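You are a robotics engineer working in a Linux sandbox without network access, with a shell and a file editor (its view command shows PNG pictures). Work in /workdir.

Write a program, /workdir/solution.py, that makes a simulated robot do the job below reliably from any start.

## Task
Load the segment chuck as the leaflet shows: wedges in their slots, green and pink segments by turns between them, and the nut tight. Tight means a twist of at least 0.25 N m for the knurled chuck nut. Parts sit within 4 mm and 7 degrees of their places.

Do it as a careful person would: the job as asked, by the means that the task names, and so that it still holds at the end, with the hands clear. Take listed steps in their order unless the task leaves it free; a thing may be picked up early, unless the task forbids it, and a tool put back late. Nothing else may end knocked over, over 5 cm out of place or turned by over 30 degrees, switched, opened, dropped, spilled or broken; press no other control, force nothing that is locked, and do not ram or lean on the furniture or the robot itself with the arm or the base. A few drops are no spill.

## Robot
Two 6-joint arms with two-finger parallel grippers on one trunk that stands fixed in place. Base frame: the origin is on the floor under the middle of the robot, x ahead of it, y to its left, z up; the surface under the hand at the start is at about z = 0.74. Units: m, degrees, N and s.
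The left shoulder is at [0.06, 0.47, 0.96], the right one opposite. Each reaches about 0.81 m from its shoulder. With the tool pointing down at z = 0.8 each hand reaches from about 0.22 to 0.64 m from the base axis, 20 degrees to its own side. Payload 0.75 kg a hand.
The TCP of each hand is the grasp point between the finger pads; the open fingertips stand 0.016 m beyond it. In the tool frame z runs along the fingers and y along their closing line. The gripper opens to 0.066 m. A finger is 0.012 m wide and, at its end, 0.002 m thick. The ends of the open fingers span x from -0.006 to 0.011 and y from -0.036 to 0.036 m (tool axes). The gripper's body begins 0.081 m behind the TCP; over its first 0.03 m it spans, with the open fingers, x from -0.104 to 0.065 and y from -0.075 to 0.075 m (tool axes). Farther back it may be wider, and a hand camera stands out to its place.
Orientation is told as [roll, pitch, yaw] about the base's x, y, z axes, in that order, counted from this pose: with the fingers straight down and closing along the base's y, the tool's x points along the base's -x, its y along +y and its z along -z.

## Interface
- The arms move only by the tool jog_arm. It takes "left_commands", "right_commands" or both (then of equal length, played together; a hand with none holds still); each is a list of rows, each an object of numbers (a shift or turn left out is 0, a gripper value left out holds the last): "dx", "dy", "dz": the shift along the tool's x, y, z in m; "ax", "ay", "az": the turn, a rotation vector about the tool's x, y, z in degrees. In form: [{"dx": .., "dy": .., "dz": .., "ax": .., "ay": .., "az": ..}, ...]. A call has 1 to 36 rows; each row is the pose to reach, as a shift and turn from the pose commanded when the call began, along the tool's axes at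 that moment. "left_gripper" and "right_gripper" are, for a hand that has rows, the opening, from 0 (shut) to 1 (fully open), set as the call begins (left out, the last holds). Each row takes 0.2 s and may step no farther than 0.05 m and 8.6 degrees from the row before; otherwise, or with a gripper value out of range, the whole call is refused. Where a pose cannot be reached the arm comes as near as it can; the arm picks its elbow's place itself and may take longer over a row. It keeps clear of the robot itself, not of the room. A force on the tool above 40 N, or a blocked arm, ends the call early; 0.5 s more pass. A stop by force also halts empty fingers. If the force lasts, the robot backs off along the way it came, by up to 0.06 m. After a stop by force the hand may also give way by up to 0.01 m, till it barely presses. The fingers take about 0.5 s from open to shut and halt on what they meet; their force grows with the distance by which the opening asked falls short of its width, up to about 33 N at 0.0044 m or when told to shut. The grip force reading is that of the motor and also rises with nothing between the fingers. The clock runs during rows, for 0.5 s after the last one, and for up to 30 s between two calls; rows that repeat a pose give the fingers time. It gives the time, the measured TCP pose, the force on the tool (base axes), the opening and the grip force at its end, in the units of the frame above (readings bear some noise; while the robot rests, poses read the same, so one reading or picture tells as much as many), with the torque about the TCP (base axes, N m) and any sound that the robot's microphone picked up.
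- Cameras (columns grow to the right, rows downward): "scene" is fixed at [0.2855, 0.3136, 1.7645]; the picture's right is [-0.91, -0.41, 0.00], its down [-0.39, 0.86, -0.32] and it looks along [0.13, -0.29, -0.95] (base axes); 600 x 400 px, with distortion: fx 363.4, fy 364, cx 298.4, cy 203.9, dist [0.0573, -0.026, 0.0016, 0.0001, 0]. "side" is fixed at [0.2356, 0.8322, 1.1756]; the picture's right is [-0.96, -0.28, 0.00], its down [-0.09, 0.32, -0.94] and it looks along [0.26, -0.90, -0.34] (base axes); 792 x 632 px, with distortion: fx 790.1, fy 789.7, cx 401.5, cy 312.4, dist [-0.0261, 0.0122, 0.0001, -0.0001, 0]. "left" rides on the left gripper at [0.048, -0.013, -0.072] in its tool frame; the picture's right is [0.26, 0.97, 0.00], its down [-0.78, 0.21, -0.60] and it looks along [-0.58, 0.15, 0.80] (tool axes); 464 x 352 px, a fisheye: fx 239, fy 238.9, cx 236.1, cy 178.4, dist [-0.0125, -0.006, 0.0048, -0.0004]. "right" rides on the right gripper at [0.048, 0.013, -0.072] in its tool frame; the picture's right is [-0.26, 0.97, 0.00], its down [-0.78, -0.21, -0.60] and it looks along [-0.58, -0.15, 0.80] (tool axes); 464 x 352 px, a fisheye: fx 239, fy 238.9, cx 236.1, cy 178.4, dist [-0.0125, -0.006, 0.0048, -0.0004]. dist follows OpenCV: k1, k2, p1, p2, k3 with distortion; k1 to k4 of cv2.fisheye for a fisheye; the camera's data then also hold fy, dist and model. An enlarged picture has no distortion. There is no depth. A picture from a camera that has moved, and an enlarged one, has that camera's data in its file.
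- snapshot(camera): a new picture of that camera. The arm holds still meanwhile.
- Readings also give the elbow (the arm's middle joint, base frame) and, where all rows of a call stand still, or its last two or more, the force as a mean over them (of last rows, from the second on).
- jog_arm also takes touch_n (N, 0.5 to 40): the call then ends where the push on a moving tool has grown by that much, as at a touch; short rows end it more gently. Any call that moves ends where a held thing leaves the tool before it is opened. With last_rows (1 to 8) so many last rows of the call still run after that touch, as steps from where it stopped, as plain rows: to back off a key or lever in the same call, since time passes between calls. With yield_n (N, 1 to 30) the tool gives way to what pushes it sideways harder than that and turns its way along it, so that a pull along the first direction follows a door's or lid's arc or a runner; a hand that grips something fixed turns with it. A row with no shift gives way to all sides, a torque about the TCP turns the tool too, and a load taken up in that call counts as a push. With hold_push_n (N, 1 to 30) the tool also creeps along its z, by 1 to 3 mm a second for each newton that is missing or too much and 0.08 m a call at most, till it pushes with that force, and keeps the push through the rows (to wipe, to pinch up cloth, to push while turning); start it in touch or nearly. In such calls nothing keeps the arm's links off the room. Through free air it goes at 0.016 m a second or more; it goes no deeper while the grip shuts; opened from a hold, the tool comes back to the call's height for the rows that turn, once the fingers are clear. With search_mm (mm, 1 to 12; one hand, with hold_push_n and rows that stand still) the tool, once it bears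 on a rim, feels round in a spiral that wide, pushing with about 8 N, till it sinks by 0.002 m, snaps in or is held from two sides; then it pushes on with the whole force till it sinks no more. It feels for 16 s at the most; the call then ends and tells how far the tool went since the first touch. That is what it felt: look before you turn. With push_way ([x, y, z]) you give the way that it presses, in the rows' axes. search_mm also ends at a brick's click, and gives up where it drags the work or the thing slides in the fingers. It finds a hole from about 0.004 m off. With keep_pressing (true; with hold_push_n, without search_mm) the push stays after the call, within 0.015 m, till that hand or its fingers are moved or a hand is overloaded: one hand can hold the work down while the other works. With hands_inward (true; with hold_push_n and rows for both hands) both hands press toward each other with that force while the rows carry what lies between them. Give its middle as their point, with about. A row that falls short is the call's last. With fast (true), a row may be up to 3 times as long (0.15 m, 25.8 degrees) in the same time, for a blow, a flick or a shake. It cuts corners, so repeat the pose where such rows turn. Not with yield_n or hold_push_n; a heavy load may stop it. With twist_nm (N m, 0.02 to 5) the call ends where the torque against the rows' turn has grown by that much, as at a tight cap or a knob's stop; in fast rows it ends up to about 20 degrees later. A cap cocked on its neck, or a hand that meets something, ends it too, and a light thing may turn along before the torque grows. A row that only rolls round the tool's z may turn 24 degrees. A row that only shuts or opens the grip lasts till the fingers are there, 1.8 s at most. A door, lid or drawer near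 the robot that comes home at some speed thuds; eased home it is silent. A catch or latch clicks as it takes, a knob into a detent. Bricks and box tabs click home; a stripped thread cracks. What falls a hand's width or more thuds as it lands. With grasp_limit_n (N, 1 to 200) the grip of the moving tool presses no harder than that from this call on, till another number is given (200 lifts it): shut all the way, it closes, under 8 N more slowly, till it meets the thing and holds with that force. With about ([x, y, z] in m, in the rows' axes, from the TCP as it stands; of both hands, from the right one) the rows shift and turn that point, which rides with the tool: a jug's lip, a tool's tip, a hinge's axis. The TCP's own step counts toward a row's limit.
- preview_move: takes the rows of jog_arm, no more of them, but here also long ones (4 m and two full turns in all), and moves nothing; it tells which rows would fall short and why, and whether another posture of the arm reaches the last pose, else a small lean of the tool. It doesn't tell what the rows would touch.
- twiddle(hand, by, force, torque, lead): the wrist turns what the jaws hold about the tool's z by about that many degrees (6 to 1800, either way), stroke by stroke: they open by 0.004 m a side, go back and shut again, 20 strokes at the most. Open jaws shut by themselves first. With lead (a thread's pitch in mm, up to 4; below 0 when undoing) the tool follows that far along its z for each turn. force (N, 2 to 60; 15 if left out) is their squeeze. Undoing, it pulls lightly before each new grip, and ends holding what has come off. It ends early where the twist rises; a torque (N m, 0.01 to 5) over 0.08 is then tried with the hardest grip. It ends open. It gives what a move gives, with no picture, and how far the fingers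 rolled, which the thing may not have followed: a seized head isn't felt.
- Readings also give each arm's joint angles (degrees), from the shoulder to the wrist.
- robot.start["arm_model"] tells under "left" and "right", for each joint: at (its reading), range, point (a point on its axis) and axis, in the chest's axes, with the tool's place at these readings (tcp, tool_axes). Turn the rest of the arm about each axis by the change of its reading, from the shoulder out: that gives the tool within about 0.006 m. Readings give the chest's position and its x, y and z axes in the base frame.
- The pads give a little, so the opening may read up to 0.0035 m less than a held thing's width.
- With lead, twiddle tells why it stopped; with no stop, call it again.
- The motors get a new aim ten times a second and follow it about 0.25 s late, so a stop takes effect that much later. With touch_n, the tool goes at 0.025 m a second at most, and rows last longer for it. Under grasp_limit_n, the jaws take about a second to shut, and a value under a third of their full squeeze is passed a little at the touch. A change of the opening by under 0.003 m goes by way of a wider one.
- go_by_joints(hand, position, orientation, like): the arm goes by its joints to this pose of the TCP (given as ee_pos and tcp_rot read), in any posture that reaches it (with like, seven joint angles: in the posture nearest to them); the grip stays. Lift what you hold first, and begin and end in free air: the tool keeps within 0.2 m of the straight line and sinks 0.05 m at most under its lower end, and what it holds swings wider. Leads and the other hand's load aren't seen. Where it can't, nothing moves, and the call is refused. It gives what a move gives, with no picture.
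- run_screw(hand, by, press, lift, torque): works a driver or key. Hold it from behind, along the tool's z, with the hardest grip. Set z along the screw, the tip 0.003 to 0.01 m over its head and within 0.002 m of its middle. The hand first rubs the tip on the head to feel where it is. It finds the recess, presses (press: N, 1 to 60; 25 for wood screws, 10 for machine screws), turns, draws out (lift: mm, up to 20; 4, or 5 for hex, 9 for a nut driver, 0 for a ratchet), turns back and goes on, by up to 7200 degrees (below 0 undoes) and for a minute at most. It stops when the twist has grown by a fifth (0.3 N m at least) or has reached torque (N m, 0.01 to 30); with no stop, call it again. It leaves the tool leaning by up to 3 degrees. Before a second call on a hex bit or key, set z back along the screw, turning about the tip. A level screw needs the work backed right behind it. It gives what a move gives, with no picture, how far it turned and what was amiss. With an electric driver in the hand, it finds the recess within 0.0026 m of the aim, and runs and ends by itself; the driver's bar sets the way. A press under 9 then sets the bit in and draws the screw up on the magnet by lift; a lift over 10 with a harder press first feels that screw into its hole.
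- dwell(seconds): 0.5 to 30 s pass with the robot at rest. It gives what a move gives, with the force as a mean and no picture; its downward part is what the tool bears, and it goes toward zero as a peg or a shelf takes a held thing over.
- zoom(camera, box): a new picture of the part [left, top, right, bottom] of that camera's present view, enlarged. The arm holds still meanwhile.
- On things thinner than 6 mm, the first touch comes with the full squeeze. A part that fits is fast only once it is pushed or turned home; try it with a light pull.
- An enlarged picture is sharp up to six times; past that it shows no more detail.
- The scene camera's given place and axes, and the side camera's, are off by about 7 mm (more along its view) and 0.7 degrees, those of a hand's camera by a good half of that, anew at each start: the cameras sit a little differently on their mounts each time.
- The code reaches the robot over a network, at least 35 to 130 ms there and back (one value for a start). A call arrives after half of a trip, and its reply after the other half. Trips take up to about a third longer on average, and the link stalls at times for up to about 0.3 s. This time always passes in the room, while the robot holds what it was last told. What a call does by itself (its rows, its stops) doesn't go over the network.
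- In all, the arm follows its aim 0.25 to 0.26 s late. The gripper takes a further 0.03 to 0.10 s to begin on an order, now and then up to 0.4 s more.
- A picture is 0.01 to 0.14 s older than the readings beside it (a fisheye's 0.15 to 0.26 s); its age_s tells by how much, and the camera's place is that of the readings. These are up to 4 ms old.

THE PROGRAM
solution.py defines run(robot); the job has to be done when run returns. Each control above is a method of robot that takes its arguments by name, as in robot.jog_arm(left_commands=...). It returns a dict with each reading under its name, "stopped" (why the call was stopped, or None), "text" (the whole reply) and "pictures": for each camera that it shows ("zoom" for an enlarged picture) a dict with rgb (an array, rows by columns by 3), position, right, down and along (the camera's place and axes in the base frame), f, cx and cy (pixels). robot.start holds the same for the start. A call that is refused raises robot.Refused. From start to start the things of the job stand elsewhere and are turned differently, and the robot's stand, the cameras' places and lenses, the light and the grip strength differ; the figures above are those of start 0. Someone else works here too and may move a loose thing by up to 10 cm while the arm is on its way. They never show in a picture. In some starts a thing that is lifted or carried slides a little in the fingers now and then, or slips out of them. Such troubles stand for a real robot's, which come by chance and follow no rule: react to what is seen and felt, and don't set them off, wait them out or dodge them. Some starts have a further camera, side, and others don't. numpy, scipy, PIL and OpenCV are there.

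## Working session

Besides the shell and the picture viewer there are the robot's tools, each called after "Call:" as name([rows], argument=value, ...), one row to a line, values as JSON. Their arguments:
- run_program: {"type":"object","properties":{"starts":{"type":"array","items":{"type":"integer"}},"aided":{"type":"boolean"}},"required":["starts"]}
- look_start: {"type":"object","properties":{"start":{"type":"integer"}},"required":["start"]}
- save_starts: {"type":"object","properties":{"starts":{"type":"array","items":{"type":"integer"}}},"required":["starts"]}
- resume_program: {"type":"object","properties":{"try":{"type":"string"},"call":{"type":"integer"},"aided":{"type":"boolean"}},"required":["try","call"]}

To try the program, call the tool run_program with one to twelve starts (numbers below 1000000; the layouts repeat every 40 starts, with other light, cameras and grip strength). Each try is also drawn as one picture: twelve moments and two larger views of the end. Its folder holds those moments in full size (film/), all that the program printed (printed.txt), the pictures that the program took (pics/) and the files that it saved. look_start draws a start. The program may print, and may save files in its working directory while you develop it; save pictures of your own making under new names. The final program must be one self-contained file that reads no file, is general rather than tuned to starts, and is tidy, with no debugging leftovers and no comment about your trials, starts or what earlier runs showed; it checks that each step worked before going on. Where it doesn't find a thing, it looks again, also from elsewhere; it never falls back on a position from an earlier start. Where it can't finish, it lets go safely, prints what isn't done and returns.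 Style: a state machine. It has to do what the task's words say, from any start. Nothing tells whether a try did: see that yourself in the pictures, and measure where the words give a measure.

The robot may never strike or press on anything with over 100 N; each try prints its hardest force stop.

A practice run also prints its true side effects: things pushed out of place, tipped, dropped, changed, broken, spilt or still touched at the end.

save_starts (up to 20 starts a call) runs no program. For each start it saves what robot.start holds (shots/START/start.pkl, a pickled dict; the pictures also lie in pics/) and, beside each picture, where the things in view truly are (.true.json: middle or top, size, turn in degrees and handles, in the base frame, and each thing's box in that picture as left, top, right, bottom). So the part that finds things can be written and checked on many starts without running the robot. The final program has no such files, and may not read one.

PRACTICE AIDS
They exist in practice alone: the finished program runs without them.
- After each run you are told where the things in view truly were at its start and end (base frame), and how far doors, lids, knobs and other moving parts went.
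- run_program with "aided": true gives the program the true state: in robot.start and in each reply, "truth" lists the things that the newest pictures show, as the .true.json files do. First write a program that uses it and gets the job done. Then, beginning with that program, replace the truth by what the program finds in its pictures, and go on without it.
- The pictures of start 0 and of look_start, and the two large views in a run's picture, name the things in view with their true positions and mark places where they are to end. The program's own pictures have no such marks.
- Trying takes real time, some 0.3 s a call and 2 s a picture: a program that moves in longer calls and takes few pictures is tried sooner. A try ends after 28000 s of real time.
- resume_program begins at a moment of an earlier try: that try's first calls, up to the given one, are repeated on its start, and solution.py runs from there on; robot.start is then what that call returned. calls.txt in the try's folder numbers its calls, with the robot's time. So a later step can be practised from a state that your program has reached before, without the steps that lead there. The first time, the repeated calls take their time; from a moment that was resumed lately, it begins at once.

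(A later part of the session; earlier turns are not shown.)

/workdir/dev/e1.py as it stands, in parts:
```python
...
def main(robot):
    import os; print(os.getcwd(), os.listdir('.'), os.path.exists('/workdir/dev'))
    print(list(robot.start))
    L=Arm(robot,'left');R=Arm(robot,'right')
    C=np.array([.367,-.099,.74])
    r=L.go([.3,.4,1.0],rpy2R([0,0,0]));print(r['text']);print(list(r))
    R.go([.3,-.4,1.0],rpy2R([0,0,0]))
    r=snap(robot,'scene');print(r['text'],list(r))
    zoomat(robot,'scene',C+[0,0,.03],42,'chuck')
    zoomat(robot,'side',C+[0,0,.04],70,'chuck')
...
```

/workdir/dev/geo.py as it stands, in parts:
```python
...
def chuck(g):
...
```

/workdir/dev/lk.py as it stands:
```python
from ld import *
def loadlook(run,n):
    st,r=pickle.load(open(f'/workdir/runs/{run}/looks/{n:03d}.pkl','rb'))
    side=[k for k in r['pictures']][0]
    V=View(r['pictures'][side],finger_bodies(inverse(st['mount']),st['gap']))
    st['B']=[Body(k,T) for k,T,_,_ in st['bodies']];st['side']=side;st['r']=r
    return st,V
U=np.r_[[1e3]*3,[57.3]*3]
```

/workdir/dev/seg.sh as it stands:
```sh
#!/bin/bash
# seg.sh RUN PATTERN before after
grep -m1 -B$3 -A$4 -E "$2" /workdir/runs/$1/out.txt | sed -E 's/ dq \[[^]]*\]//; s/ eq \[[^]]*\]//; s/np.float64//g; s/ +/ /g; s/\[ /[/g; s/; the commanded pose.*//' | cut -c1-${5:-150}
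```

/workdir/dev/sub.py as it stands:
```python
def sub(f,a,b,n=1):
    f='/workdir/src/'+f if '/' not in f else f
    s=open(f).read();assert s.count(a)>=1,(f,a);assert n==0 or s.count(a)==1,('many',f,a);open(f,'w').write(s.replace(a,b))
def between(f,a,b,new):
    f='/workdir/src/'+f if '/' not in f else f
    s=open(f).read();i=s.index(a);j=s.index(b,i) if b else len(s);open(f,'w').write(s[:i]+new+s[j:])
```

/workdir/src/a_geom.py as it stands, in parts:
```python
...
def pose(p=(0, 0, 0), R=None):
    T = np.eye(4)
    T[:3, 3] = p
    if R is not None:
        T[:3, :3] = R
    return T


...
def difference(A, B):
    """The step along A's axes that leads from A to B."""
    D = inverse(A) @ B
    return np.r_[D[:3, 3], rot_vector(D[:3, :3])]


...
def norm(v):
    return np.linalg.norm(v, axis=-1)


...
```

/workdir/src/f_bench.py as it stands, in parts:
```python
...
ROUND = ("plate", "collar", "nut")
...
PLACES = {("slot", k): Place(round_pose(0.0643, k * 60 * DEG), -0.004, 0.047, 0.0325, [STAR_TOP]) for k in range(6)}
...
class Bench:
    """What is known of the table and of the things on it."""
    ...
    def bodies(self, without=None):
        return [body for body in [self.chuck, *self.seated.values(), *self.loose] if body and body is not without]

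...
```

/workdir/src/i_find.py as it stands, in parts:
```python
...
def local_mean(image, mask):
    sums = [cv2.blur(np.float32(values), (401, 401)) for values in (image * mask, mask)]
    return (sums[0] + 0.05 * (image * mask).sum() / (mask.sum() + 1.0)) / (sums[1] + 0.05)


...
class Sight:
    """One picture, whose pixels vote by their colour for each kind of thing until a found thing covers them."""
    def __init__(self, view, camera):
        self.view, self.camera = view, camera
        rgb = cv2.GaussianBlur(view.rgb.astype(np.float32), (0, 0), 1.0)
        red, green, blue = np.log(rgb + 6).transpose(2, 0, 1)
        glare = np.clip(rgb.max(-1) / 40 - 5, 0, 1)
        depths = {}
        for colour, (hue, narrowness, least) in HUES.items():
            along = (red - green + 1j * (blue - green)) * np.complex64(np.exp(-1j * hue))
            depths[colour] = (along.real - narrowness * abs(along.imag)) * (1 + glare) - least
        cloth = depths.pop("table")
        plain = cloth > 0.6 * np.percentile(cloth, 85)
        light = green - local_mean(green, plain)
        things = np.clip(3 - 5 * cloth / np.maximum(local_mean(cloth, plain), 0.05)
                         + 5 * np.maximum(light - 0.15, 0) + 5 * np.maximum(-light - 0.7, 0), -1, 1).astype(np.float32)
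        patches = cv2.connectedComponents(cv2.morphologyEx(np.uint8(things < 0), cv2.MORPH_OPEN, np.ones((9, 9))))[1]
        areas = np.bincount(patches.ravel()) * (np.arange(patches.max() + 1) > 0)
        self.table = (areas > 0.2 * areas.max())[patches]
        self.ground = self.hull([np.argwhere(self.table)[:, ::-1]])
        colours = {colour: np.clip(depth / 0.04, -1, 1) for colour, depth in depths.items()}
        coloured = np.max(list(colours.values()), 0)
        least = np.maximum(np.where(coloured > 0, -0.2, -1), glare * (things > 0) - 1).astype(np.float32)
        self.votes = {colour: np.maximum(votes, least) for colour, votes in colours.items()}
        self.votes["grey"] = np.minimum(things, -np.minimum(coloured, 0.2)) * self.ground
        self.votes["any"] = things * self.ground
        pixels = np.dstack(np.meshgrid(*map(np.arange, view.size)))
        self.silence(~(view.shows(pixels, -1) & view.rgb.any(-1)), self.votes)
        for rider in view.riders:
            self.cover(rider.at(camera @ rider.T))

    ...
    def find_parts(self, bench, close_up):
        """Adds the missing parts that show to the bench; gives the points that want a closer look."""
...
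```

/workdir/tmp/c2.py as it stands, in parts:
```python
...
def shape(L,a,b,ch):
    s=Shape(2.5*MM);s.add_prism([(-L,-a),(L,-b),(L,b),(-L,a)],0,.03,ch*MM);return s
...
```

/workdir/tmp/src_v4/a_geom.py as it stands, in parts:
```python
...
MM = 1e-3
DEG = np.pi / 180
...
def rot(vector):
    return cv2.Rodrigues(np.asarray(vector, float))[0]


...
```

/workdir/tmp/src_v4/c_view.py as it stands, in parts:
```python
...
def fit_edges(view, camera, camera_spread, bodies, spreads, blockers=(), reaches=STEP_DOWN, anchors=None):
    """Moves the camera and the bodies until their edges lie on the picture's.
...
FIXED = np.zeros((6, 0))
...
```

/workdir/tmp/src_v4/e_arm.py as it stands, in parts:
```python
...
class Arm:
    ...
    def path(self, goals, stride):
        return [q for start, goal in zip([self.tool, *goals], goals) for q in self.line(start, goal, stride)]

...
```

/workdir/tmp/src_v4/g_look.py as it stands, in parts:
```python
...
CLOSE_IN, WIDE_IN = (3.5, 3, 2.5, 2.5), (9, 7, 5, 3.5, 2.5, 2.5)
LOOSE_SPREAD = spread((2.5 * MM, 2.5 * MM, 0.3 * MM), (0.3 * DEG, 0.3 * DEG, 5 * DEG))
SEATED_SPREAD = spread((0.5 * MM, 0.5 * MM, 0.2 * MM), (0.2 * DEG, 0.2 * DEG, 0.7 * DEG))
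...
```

View /workdir/tmp/o.png

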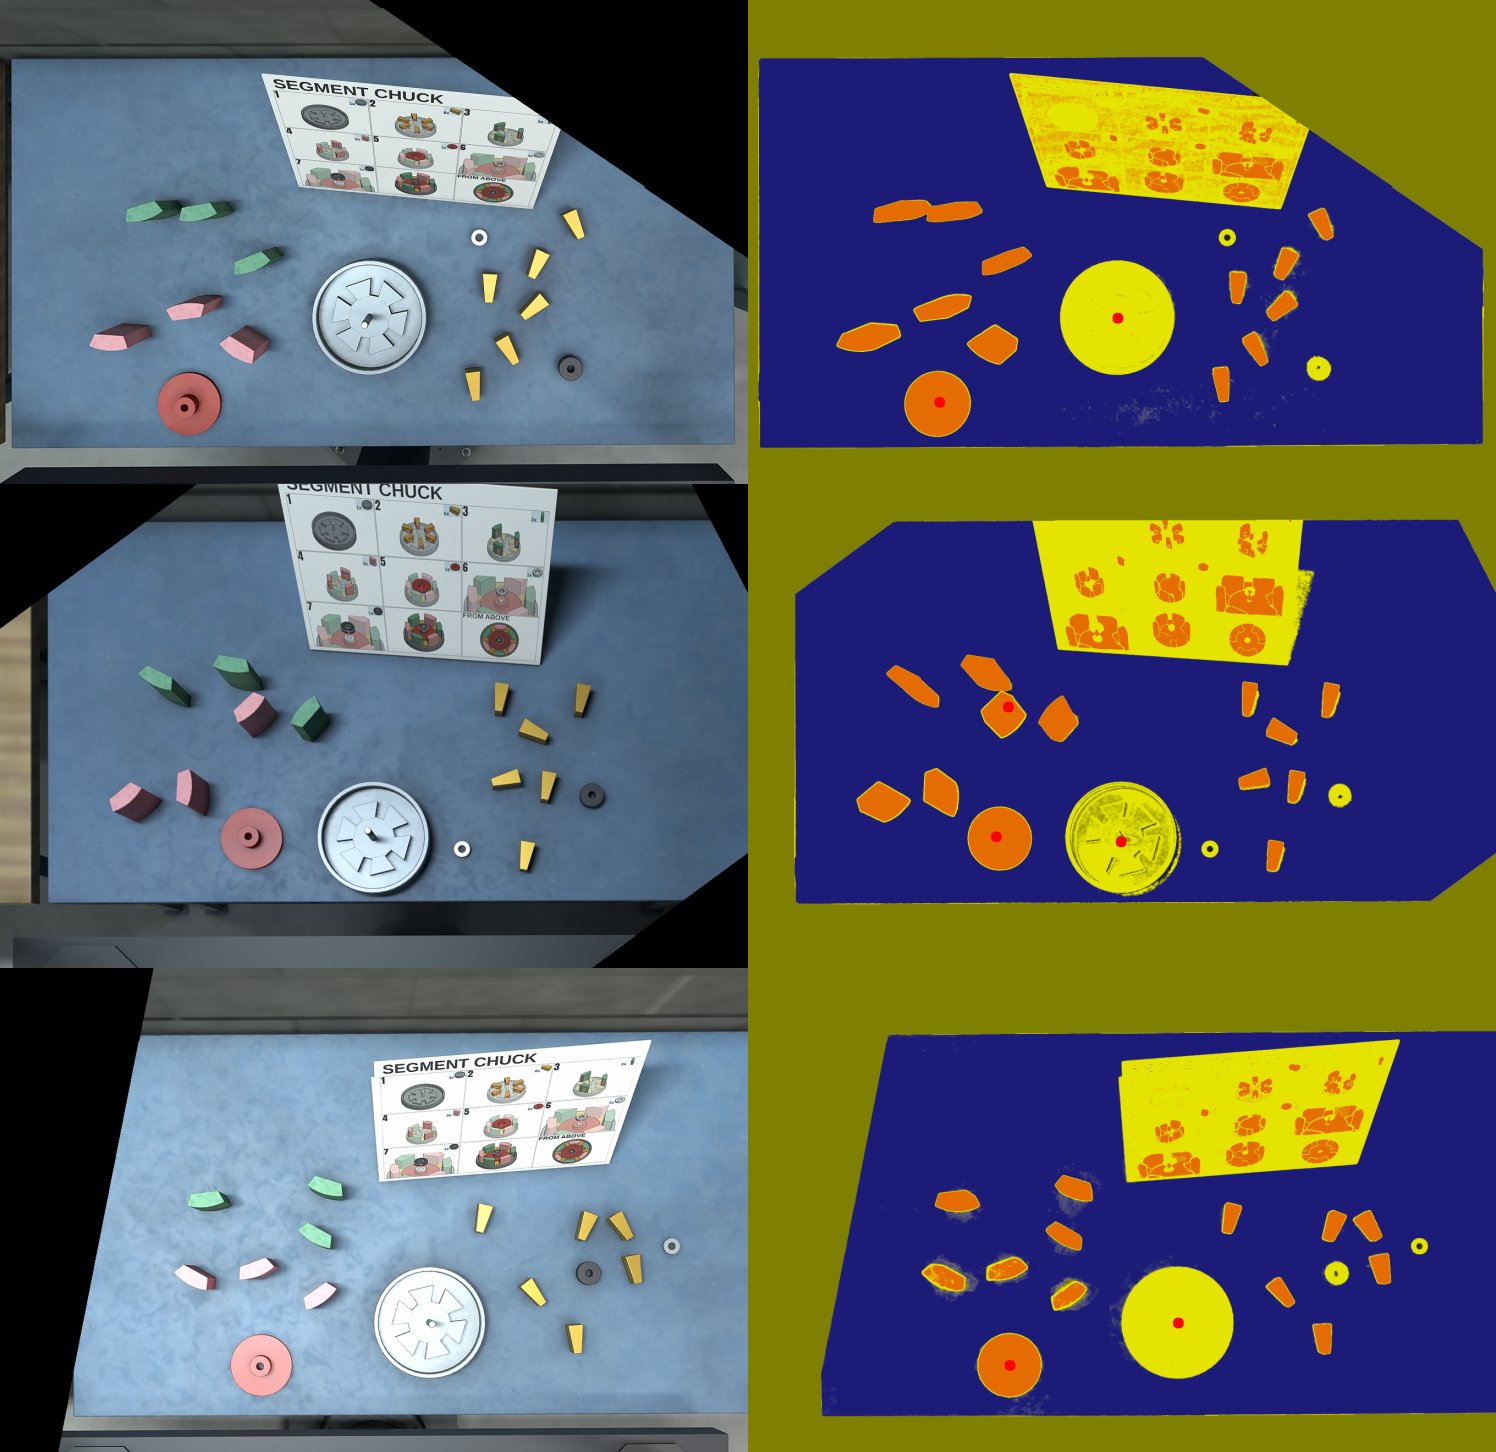

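```bash
cd /workdir && python3 - <<'E'
import sys;sys.path.insert(0,'/workdir/dev')
from sub import *
f='i_find.py'
between(f,'        things = np.clip(3 - 5','        areas =','''        things = np.clip(3 - 5 * cloth / np.maximum(local_mean(cloth, plain), 0.05) + 5 * np.maximum(light - 0.15, 0), -1, 1)
        bare = cv2.morphologyEx(np.uint8((things < 0) & (light > -0.7)), cv2.MORPH_OPEN, np.ones((9, 9)))
        patches = cv2.connectedComponents(bare)[1]
''')
sub(f,'''    return (sums[0] + 0.05 * (image * mask).sum() / (mask.sum() + 1.0)) / (sums[1] + 0.05)''','''    return (sums[0] + 0.05 * sums[0].mean() / (sums[1].mean() + 1e-6)) / (sums[1] + 0.05)''')
E
cat > tmp/th.py <<'E'
import sys;sys.path.insert(0,'dev')
from lk import *
import time
rng=np.random.default_rng(int(sys.argv[1]));runs=sorted(glob.glob('runs/016*'))
n=0
while n<int(sys.argv[2]):
    run=rng.choice(runs).split('/')[1];k=rng.integers(1,95)
    try: st,V=loadlook(run,k)
    except FileNotFoundError: continue
    if st['load']: continue
    B=st['B'];b=Bench();b.chuck=B[0];b.loose=[x for x,i in zip(B,st['bodies']) if i[2]]
    for x,i in zip(B[1:],st['bodies'][1:]):
        if not i[2]: b.seated[min((k for k in PLACES if k[0]=={'wedge':'slot','green':'pocket','pink':'pocket'}.get(x.kind,x.kind)),key=lambda k:norm((b.chuck.T@PLACES[k].pose-x.T)[:3,3]))]=x
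    foc=[x for x,i in zip(B,st['bodies']) if i[3]]
    if not foc or foc[0] is b.chuck: continue
    foc=foc[0];n+=1
    vis=[x for x in B if norm(x.middle-st['cam'][:3,3])<.4]
    fit=fit_edges(V,st['cam'],st['room'],vis,[FIXED if x is b.chuck else LOOSE_SPREAD if x in b.loose else SEATED_SPREAD for x in vis],reaches=WIDE_IN)
    for x,y in zip(vis,fit.bodies): x.T=y.T
    was=foc in b.loose
    if was: b.loose.remove(foc)
    else: b.seated={k:x for k,x in b.seated.items() if x is not foc}
    old=b.bodies();t0=time.time();S=Sight(V,fit.camera);h=S.find_parts(b,True);new=[x for x in b.bodies() if x not in old]
    s=''
    for x in new:
        d=min((difference(foc.T@pose(foc.shape.middle),x.T@pose(x.shape.middle,R)) for R in (np.eye(3),rot(X*np.pi))),key=lambda d:norm(d[3:]))
        s+=f'{x.kind} {norm(d[:3])/MM:.1f}mm {(np.arccos(min(1,abs(x.T[2,2]))) if x.kind in ROUND else norm(d[3:]))/DEG:.1f}deg up {x.T[2,2]:.0f} {"loose" if x in b.loose else "seated"}'
    print(run[9:],k,foc.kind,'loose' if was else 'seated','->',s,len(h),f'{time.time()-t0:.1f}s',flush=True)
E
(python3 tmp/th.py 0 22 > tmp/a.txt 2>&1 & python3 tmp/th.py 1 22 > tmp/b.txt 2>&1; wait); cat tmp/a.txt tmp/b.txt | sort -k4,4 -k3,3
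```

```text
116 11 collar loose -> collar 0.0mm 0.1deg up 1 loose 0 0.1s
89 91 collar loose ->  5 1.2s
114 56 green loose -> green 0.1mm 0.0deg up 1 loose 0 0.2s
114 77 green loose ->  2 2.5s
116 77 green loose -> green 0.0mm 0.0deg up 1 loose 0 0.3s
119 65 green loose -> green 0.1mm 0.0deg up 1 loose 0 0.2s
80 74 green loose -> green 0.0mm 0.0deg up 1 loose 0 0.3s
80 75 green loose -> green 0.0mm 0.0deg up 1 loose 0 0.2s
82 61 green loose -> green 0.2mm 0.6deg up 1 loose 0 0.2s
89 50 green loose -> green 0.1mm 0.2deg up 1 loose 0 0.3s
89 56 green loose -> green 0.1mm 0.0deg up 1 loose 0 0.2s
90 69 green loose -> green 0.0mm 0.0deg up 1 loose 0 0.2s
97 51 green loose -> green 0.0mm 0.0deg up 1 loose 0 0.2s
101 88 pink loose -> pink 0.0mm 0.0deg up 1 loose 0 0.2s
116 92 pink loose -> pink 0.2mm 0.1deg up 1 loose 0 0.2s
119 79 pink loose -> pink 0.0mm 0.0deg up 1 loose 0 0.3s
80 94 pink loose -> pink 0.0mm 0.0deg up 1 loose 0 0.3s
90 93 pink loose -> pink 0.3mm 0.5deg up 1 loose 0 0.2s
119 6 plate loose -> plate 0.4mm 0.3deg up 1 loose 0 0.1s
89 84 plate loose -> plate 0.0mm 0.1deg up 1 loose 0 0.1s
101 14 wedge loose -> wedge 0.1mm 0.2deg up 1 loose 0 0.2s
101 51 wedge loose -> wedge 0.0mm 0.1deg up 1 loose 0 0.2s
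106 29 wedge loose -> wedge 0.1mm 0.2deg up 1 loose 0 1.4s
114 30 wedge loose -> wedge 0.0mm 0.0deg up 1 loose 0 0.2s
119 30 wedge loose -> wedge 0.0mm 0.0deg up 1 loose 0 0.2s
82 25 wedge loose -> wedge 0.0mm 0.0deg up 1 loose 0 0.2s
82 26 wedge loose -> wedge 0.1mm 0.2deg up 1 loose 0 0.2s
82 32 wedge loose -> wedge 0.0mm 0.0deg up 1 loose 0 0.2s
89 37 wedge loose -> wedge 7.1mm 23.7deg up 1 loose 0 1.2s
90 25 wedge loose -> wedge 0.1mm 0.1deg up 1 loose 0 0.2s
90 31 wedge loose -> wedge 0.0mm 0.0deg up 1 loose 0 0.2s
90 37 wedge loose -> wedge 0.1mm 0.0deg up 1 loose 0 0.2s
90 37 wedge loose -> wedge 0.1mm 0.0deg up 1 loose 0 0.2s
97 13 wedge loose -> wedge 0.0mm 0.1deg up 1 loose 0 0.2s
97 40 wedge loose -> wedge 0.0mm 0.1deg up 1 loose 0 0.2s
98 13 wedge loose -> wedge 0.0mm 0.0deg up 1 loose 0 0.2s
98 27 wedge loose -> wedge 0.1mm 0.1deg up 1 loose 0 0.2s
119 58 green seated -> green 2.1mm 2.2deg up 1 seated 0 1.4s
89 54 green seated -> green 1.0mm 1.1deg up 1 seated 0 1.3s
101 12 wedge seated -> wedge 1.2mm 3.7deg up 1 seated 0 1.3s
116 58 wedge seated -> wedge 15.8mm 37.5deg up 1 loose 0 1.4s
80 61 wedge seated -> wedge 14.4mm 31.6deg up 1 loose 0 1.2s
97 44 wedge seated -> wedge 14.6mm 27.9deg up 1 loose 0 1.3s
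97 50 wedge seated -> wedge 15.6mm 33.3deg up 1 loose 0 1.3s
```

```bash
cd /workdir && python3 - <<'E'
import cv2,numpy as np
L=[(89,91),(114,77),(89,37),(116,58),(80,61),(97,44)]
ims=[cv2.resize(cv2.imread(f'runs/016_start{s}/looks/{n:03d}.jpg'),None,fx=.85,fy=.85,interpolation=cv2.INTER_AREA) for s,n in L]
cv2.imwrite('tmp/o.png',np.vstack([np.hstack(ims[:3]),np.hstack(ims[3:])]))
E
```

```text
(no output)
```

View /workdir/tmp/o.png

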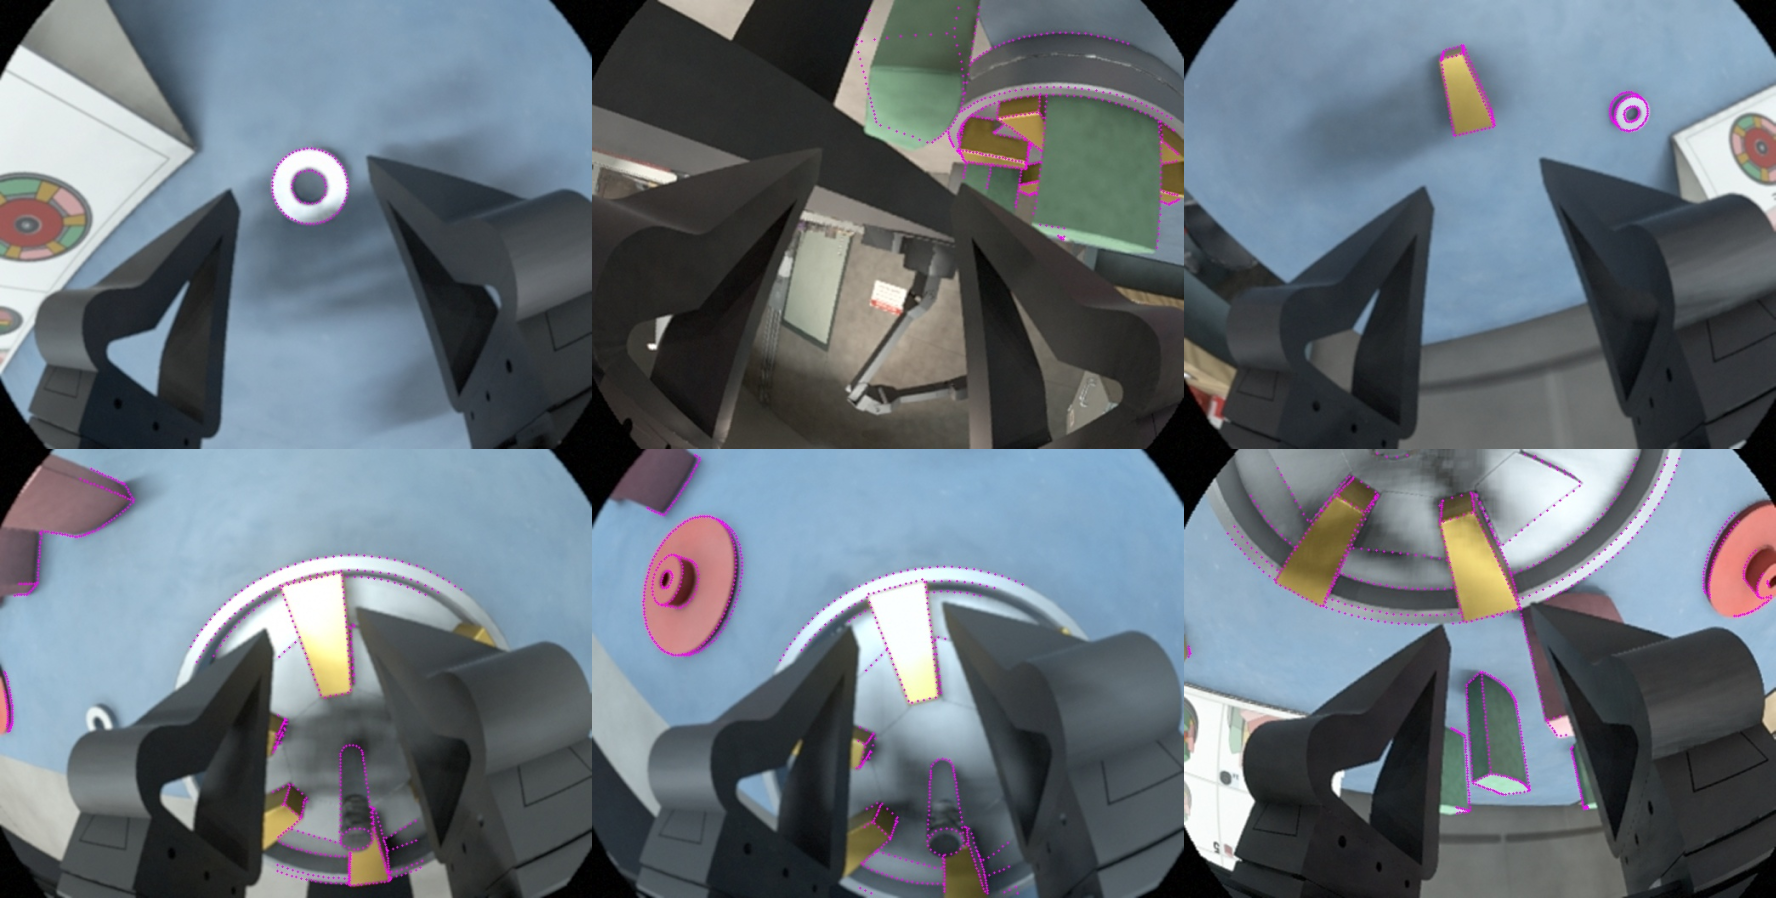

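```bash
cd /workdir && for s in 83:"'green'.*None" 98:"'wedge'.*None" 106:"'pink'.*None"; do bash dev/seg.sh 016_start${s%%:*} "${s#*:}" 0 22 190 | grep -E "==|look|g [0-9.]+ foot" | head -13; done; bash dev/seg.sh 016_start116 "did not take" 8 6 170;  bash dev/seg.sh 016_start89 "== start_nut" 2 5 170; bash dev/seg.sh 016_start82 "did not close on the nut" 6 1 170
```

```text
== take t=581.1 c373 ('left', 'green', array([0.71, 0.2 ]), None, 'lean', 40, 'w', (0.038), 'cost', (30.1))
 look 90 c375 l cam [0.1 -0.3 0.8 0.6 0.1 0.1] gr0.87/121 0.1s
 look 91 c377 l cam [-0.2 0.7 0. 0.2 0. 0. ] gr0.86/132 0.1s
 mv c380 6r to [699.9 200.7 90. ] err [-2.2 2. -9.1] F [4.5, -0.4, -5.6] g 25.6 foot 12.9
== set_down t=594.5 c380 
 mv c381 27r to [303.4 -142.8 189.7] err [2.5 2.1 2. ] F [-4.4, 7.6, -3.2] g 25.6 foot 112.6
 look 92 c382 l load 0.48 [0.2 -4.6 1.9 -0.1 -1.9 4. ] SLID cam [0.1 1.2 0.2 0.3 0. 0.1] co0.93/130 nu0.90/117 0.4s
 mv c383 11r to [297.2 -148.9 88.1] err [0.6 -2. 1.2] F [-0.2, 1.1, -0.7] g 25.6 foot 13.1
 look 93 c384 l load 0.47 [3.1 -6.3 -6.6 -5.2 -3.1 1.4] SLID cam [0.6 -0.5 0.1 -0.4 0.1 0.1] co0.84/130 nu0.88/28 0.4s
 mv c385 5r to [297.3 -144.9 91.5] err [1.2 0.2 -0.1] F [4.1, -7.3, -5.4] g 25.6 foot 9.9
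 mv c386 5r to [296.4 -146.1 80.9] err [0.2 -0.8 3.3] F [-0.1, 0.4, -1.4] g 25.6 foot -0.6
 mv c387 3r to [296.5 -146.3 79.6] err [0.2 -1. 3.6] F [-1.1, 1.9, 0.9] g 25.6 foot -2.0
 mv c388 2r to [296.2 -146.7 79.4] err [-0. -1.5 2.7] F [-1.3, 3.0, 2.4] g 25.6 foot -2.2
== take t=237.7 c163 ('right', 'wedge', array([0.74, -0.3 ]), None, 'lean', 37, 'w', (0.034), 'cost', (31.0))
 look 38 c165 r cam [0.4 0.1 -0.2 -0.1 0. 0.1] we0.96/57 0.1s
 look 39 c167 r cam [0.9 -0.3 2.2 0. -0. -0. ] we0.91/97 0.1s
 mv c170 6r to [733.3 -299.1 46.5] err [-2. -0.3 -8.3] F [9.9, 2.3, -5.2] g 22.5 foot 13.8
== set_down t=251.8 c170 
 mv c173 51r to [537. -423.5 73.7] err [-1.3 1.7 4. ] F [4.8, -1.0, -5.2] g 22.1 foot 41.1
 look 40 c174 r load 0.88 [6.2 6.6 0.8 14.7 -8.1 -1.8] SLID cam [0.3 0.5 1.5 -0.2 0.5 0.1] nu0.89/130 0.1s
 mv c175 7r to [538.4 -425.1 48.5] err [2.1 -0.6 1.7] F [4.4, -0.6, -5.4] g 22.1 foot 14.2
 look 41 c176 r load 0.94 [0. -0.2 -0.2 -0.3 0. 0.1] cam [0.3 0.1 0.1 -0. 0.1 0. ] co0.91/88 nu0.87/129 0.1s
 mv c177 3r to [534.2 -425.8 42.6] err [-2. -1. -2.1] F [-1.2, -0.1, -2.0] g 22.1 foot 7.9
 mv c178 2r to [534.8 -423.9 44.1] err [-1.3 0.9 -0.6] F [-0.6, -0.4, -5.0] g 22.1 foot 9.4
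 mv c179 5r to [539.1 -424.2 35.4] err [2.9 0.5 4.7] F [-6.2, 0.5, 6.4] g 22.1 foot 0.8
 look 42 c182 r cam [0.5 0.6 1.3 -0. -0.1 0. ] nu0.86/129 we0.90/103 0.1s
== take t=666.2 c455 ('left', 'pink', array([0.63, 0.09]), None, 'lean', 37, 'w', (0.038), 'cost', (28.5))
 look 108 c458 l cam [-2.1 -1.2 -0.9 -0.5 -0.2 -0. ] ch0.83/133 pi0.84/134 0.2s
 look 109 c460 l cam [-1.6 -0.7 0.5 -0.4 0.2 0. ] ch0.99/37 pi0.80/128 0.1s
 mv c464 6r to [631.5 101.3 88.7] err [-1.8 1.7 -7.9] F [3.0, -2.8, -3.5] g 26.1 foot 13.9
== set_down t=684.2 c464 
 mv c465 21r to [360.1 -170.1 139.6] err [3.9 1.1 0.2] F [-2.8, 7.0, -1.7] g 26.1 foot 64.8
 look 110 c466 l load 0.85 [4.2 2.1 0.9 0.2 -0. -0.7] SLID cam [0.1 0.5 1.2 0.5 -0.1 0. ] ch0.91/145 we0.91/43 we0.88/46 gr0.93/59 0.3s
 mv c467 8r to [359.9 -167. 84.7] err [-1.9 2.2 -1.4] F [-2.0, 4.3, -1.6] g 26.1 foot 10.7
 look 111 c468 l load 0.84 [-1.1 -0.3 -0.1 -0.3 0.8 0.1] cam [0. -0.6 -0.6 0.2 0. 0. ] ch0.79/60 gr0.88/30 0.2s
 mv c469 2r to [361.4 -169.9 85.3] err [-0.4 -0.8 1.3] F [-3.8, 7.5, -2.3] g 26.1 foot 11.3
 mv c470 5r to [361.7 -170.9 75.8] err [-0. -1.9 5.8] F [-0.7, 2.5, 0.8] g 26.1 foot 1.9
 mv c471 4r to [362. -172.4 75.7] err [0.2 -3.3 8.5] F [-3.5, 6.8, 4.2] g 26.1 foot 1.8
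 look 112 c474 l cam [-0.4 0.6 1. 0.2 0.1 -0.1] ch0.83/139 we0.92/40 we0.91/46 gr0.88/44 pi0.24/44 0.2s
 look 128 c506 r load 0.72 [-0.1 0.2 0.2 -0.1 0.1 -0. ] cam [0.4 0.4 0.1 0.1 -0.1 -0. ] ch0.78/53 gr0.87/62 gr0.92/76 gr0.79/105 pi0.88/29 pi0.72/91 pi0.78/50 pl0.81/121 
 mv c507 5r to [355.2 23.4 119.7] err [-0.1 0.2 0. ] F [0.2, 0.7, -0.5] g 41.5 foot 99.0
 look 129 c508 r load 0.65 [0.1 0.1 -0.1 0.1 0.1 0. ] cam [-0.2 -0.3 0.1 0. -0. -0.1] ch0.81/53 gr0.87/70 gr0.93/69 gr0.78/96 pi0.90/31 pi0.72/81 pi0.68/41 pl0.79/115 co0
 mv c509 5r to [355.2 23.9 113.5] err [0. 0.6 5.6] F [-0.1, 0.5, 6.4] g 41.5 foot 92.6
== start_nut t=842.9 c509 
 roll c510 310 q5 165 twist 0.11 g 41.5 F [-3.6 -4.8 2.6] False
 mv c511 4r to [353.5 22.7 116.7] err [-0.8 -1.5 -3. ] F [-4.0, -6.3, -14.9] g 41.5 foot 95.9
 mv c512 5r to [353.4 22.5 117. ] err [-0.1 -0.2 -11.7] F [1.4, 3.3, -15.9] g 41.5 foot 96.2
the nut did not take the thread
== recover t=852.8 c512 
 !! call 515 stopped in row 5 (right hand): the held thing left the tool
the right arm stopped in row 5 (right hand): the held thing left the tool
== recover t=856.6 c515 
 mv c519 7r to [352.6 20.3 170.9] err [-1.7 -1.6 -3.4] F [-3.6, -6.7, -0.2] g 20.1
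== survey t=861.9 c519 
 mv c393 2r to [351.5 -94.5 119.4] err [0.1 -0.4 -0.7] F [2.7, 3.9, -3.1] g 41.6 foot 98.3
 mv c394 4r to [353.9 -92.1 115.4] err [2.5 2.1 7.4] F [-0.9, -1.4, 10.2] g 41.6 foot 94.4
== start_nut t=674.0 c394 
 roll c395 311 q5 164 twist 0.11 g 39.8 F [1.7 1.1 0.6] False
 mv c396 4r to [351.2 -91. 109.9] err [-0.2 -0. -7.8] F [3.2, 3.0, -16.7] g 39.8 foot 88.8
 roll c399 -329 q5 -165 twist -0.04 g 57.1 F [0.3 1.3 -0.6] False
 look 101 c400 r cam [0.3 0. 0.3 0. -0.2 0.6] ch0.82/60 we0.85/28 gr0.95/43 gr0.92/39 gr0.73/77 pi0.81/126 pi0.74/77 pi0.77/105 pl0.80/115 nu0.79/124 0.6s
 mv c401 3r to [350.3 -93.4 107.2] err [0.7 0.4 1.7] F [-1.9, -2.2, 0.4] g 57.1
== take t=636.8 c404 ('right', 'nut', array([0.34, -0.37]), ('nut', 0), 'lean', 0, 'w', (0.0424), 'cost', (2.8))
 mv c405 28r to [339.7 -363.9 139.2] err [1. 5.4 5.1] F [3.2, 1.6, -0.8] g 60.8
 look 104 c406 r cam [-0. -1. 1.9 -0. 0. 0. ] nu0.87/124 0.1s
 mv c407 7r to [338.1 -366.2 47.9] err [-0.4 2. 0.2] F [-0.9, 0.0, 1.6] g 60.8
 look 105 c408 r cam [0.5 0.2 0.1 0.2 -0.2 -0.1] nu0.80/124 0.1s
 mv c409 6r to [338.5 -369.2 22.6] err [0.2 -0.7 0.3] F [0.8, -0.1, 1.0] g 60.8
the fingers did not close on the nut
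== recover t=649.2 c410 
```

```bash
cd /workdir && python3 - <<'E'
import pickle,cv2,numpy as np
L=pickle.load(open('runs/016_start82/log.pkl','rb'))
for n in (409,410,411): print(L[n][0],L[n][2]['t'],L[n][2].get('right_finger_gap'),L[n][2].get('right_grip_force'))
import glob
ds=[]
for f in glob.glob('runs/016*/log.pkl'):
    L=pickle.load(open(f,'rb'))
    for i,(n,k,r) in enumerate(L[:-1]):
        for s in('left','right'):
            if k.get(s+'_gripper')==0 and s+'_finger_gap' in L[i+1][2]: ds.append((round((r[s+'_finger_gap']-L[i+1][2][s+'_finger_gap'])*1e3,1),r[s+'_grip_force']))
print(len(ds),sorted(ds)[-8:],sorted(ds,key=lambda d:d[1])[:8])
L=[(83,91),(83,92),(83,93),(106,110),(106,111),(106,112)]
ims=[cv2.resize(cv2.imread(f'runs/016_start{s}/looks/{n:03d}.jpg'),None,fx=.7,fy=.7,interpolation=cv2.INTER_AREA) for s,n in L]
cv2.imwrite('tmp/o.png',np.vstack([np.hstack(ims[:3]),np.hstack(ims[3:])]))
E
```

```text
jog_arm 648.2 0.0608 0.1
jog_arm 649.2 0.0002 25.9
dwell 650.3 0.0002 25.4
288 [(0.5, 25.1), (0.5, 27.7), (0.5, 32.2), (0.7, 19.6), (0.7, 19.9), (0.8, 24.9), (1.3, 29.6), (22.2, 20.2)] [(0.0, 19.2), (0.0, 19.5), (0.0, 19.6), (0.7, 19.6), (-0.4, 19.7), (0.0, 19.7), (0.0, 19.7), (0.0, 19.7)]
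```

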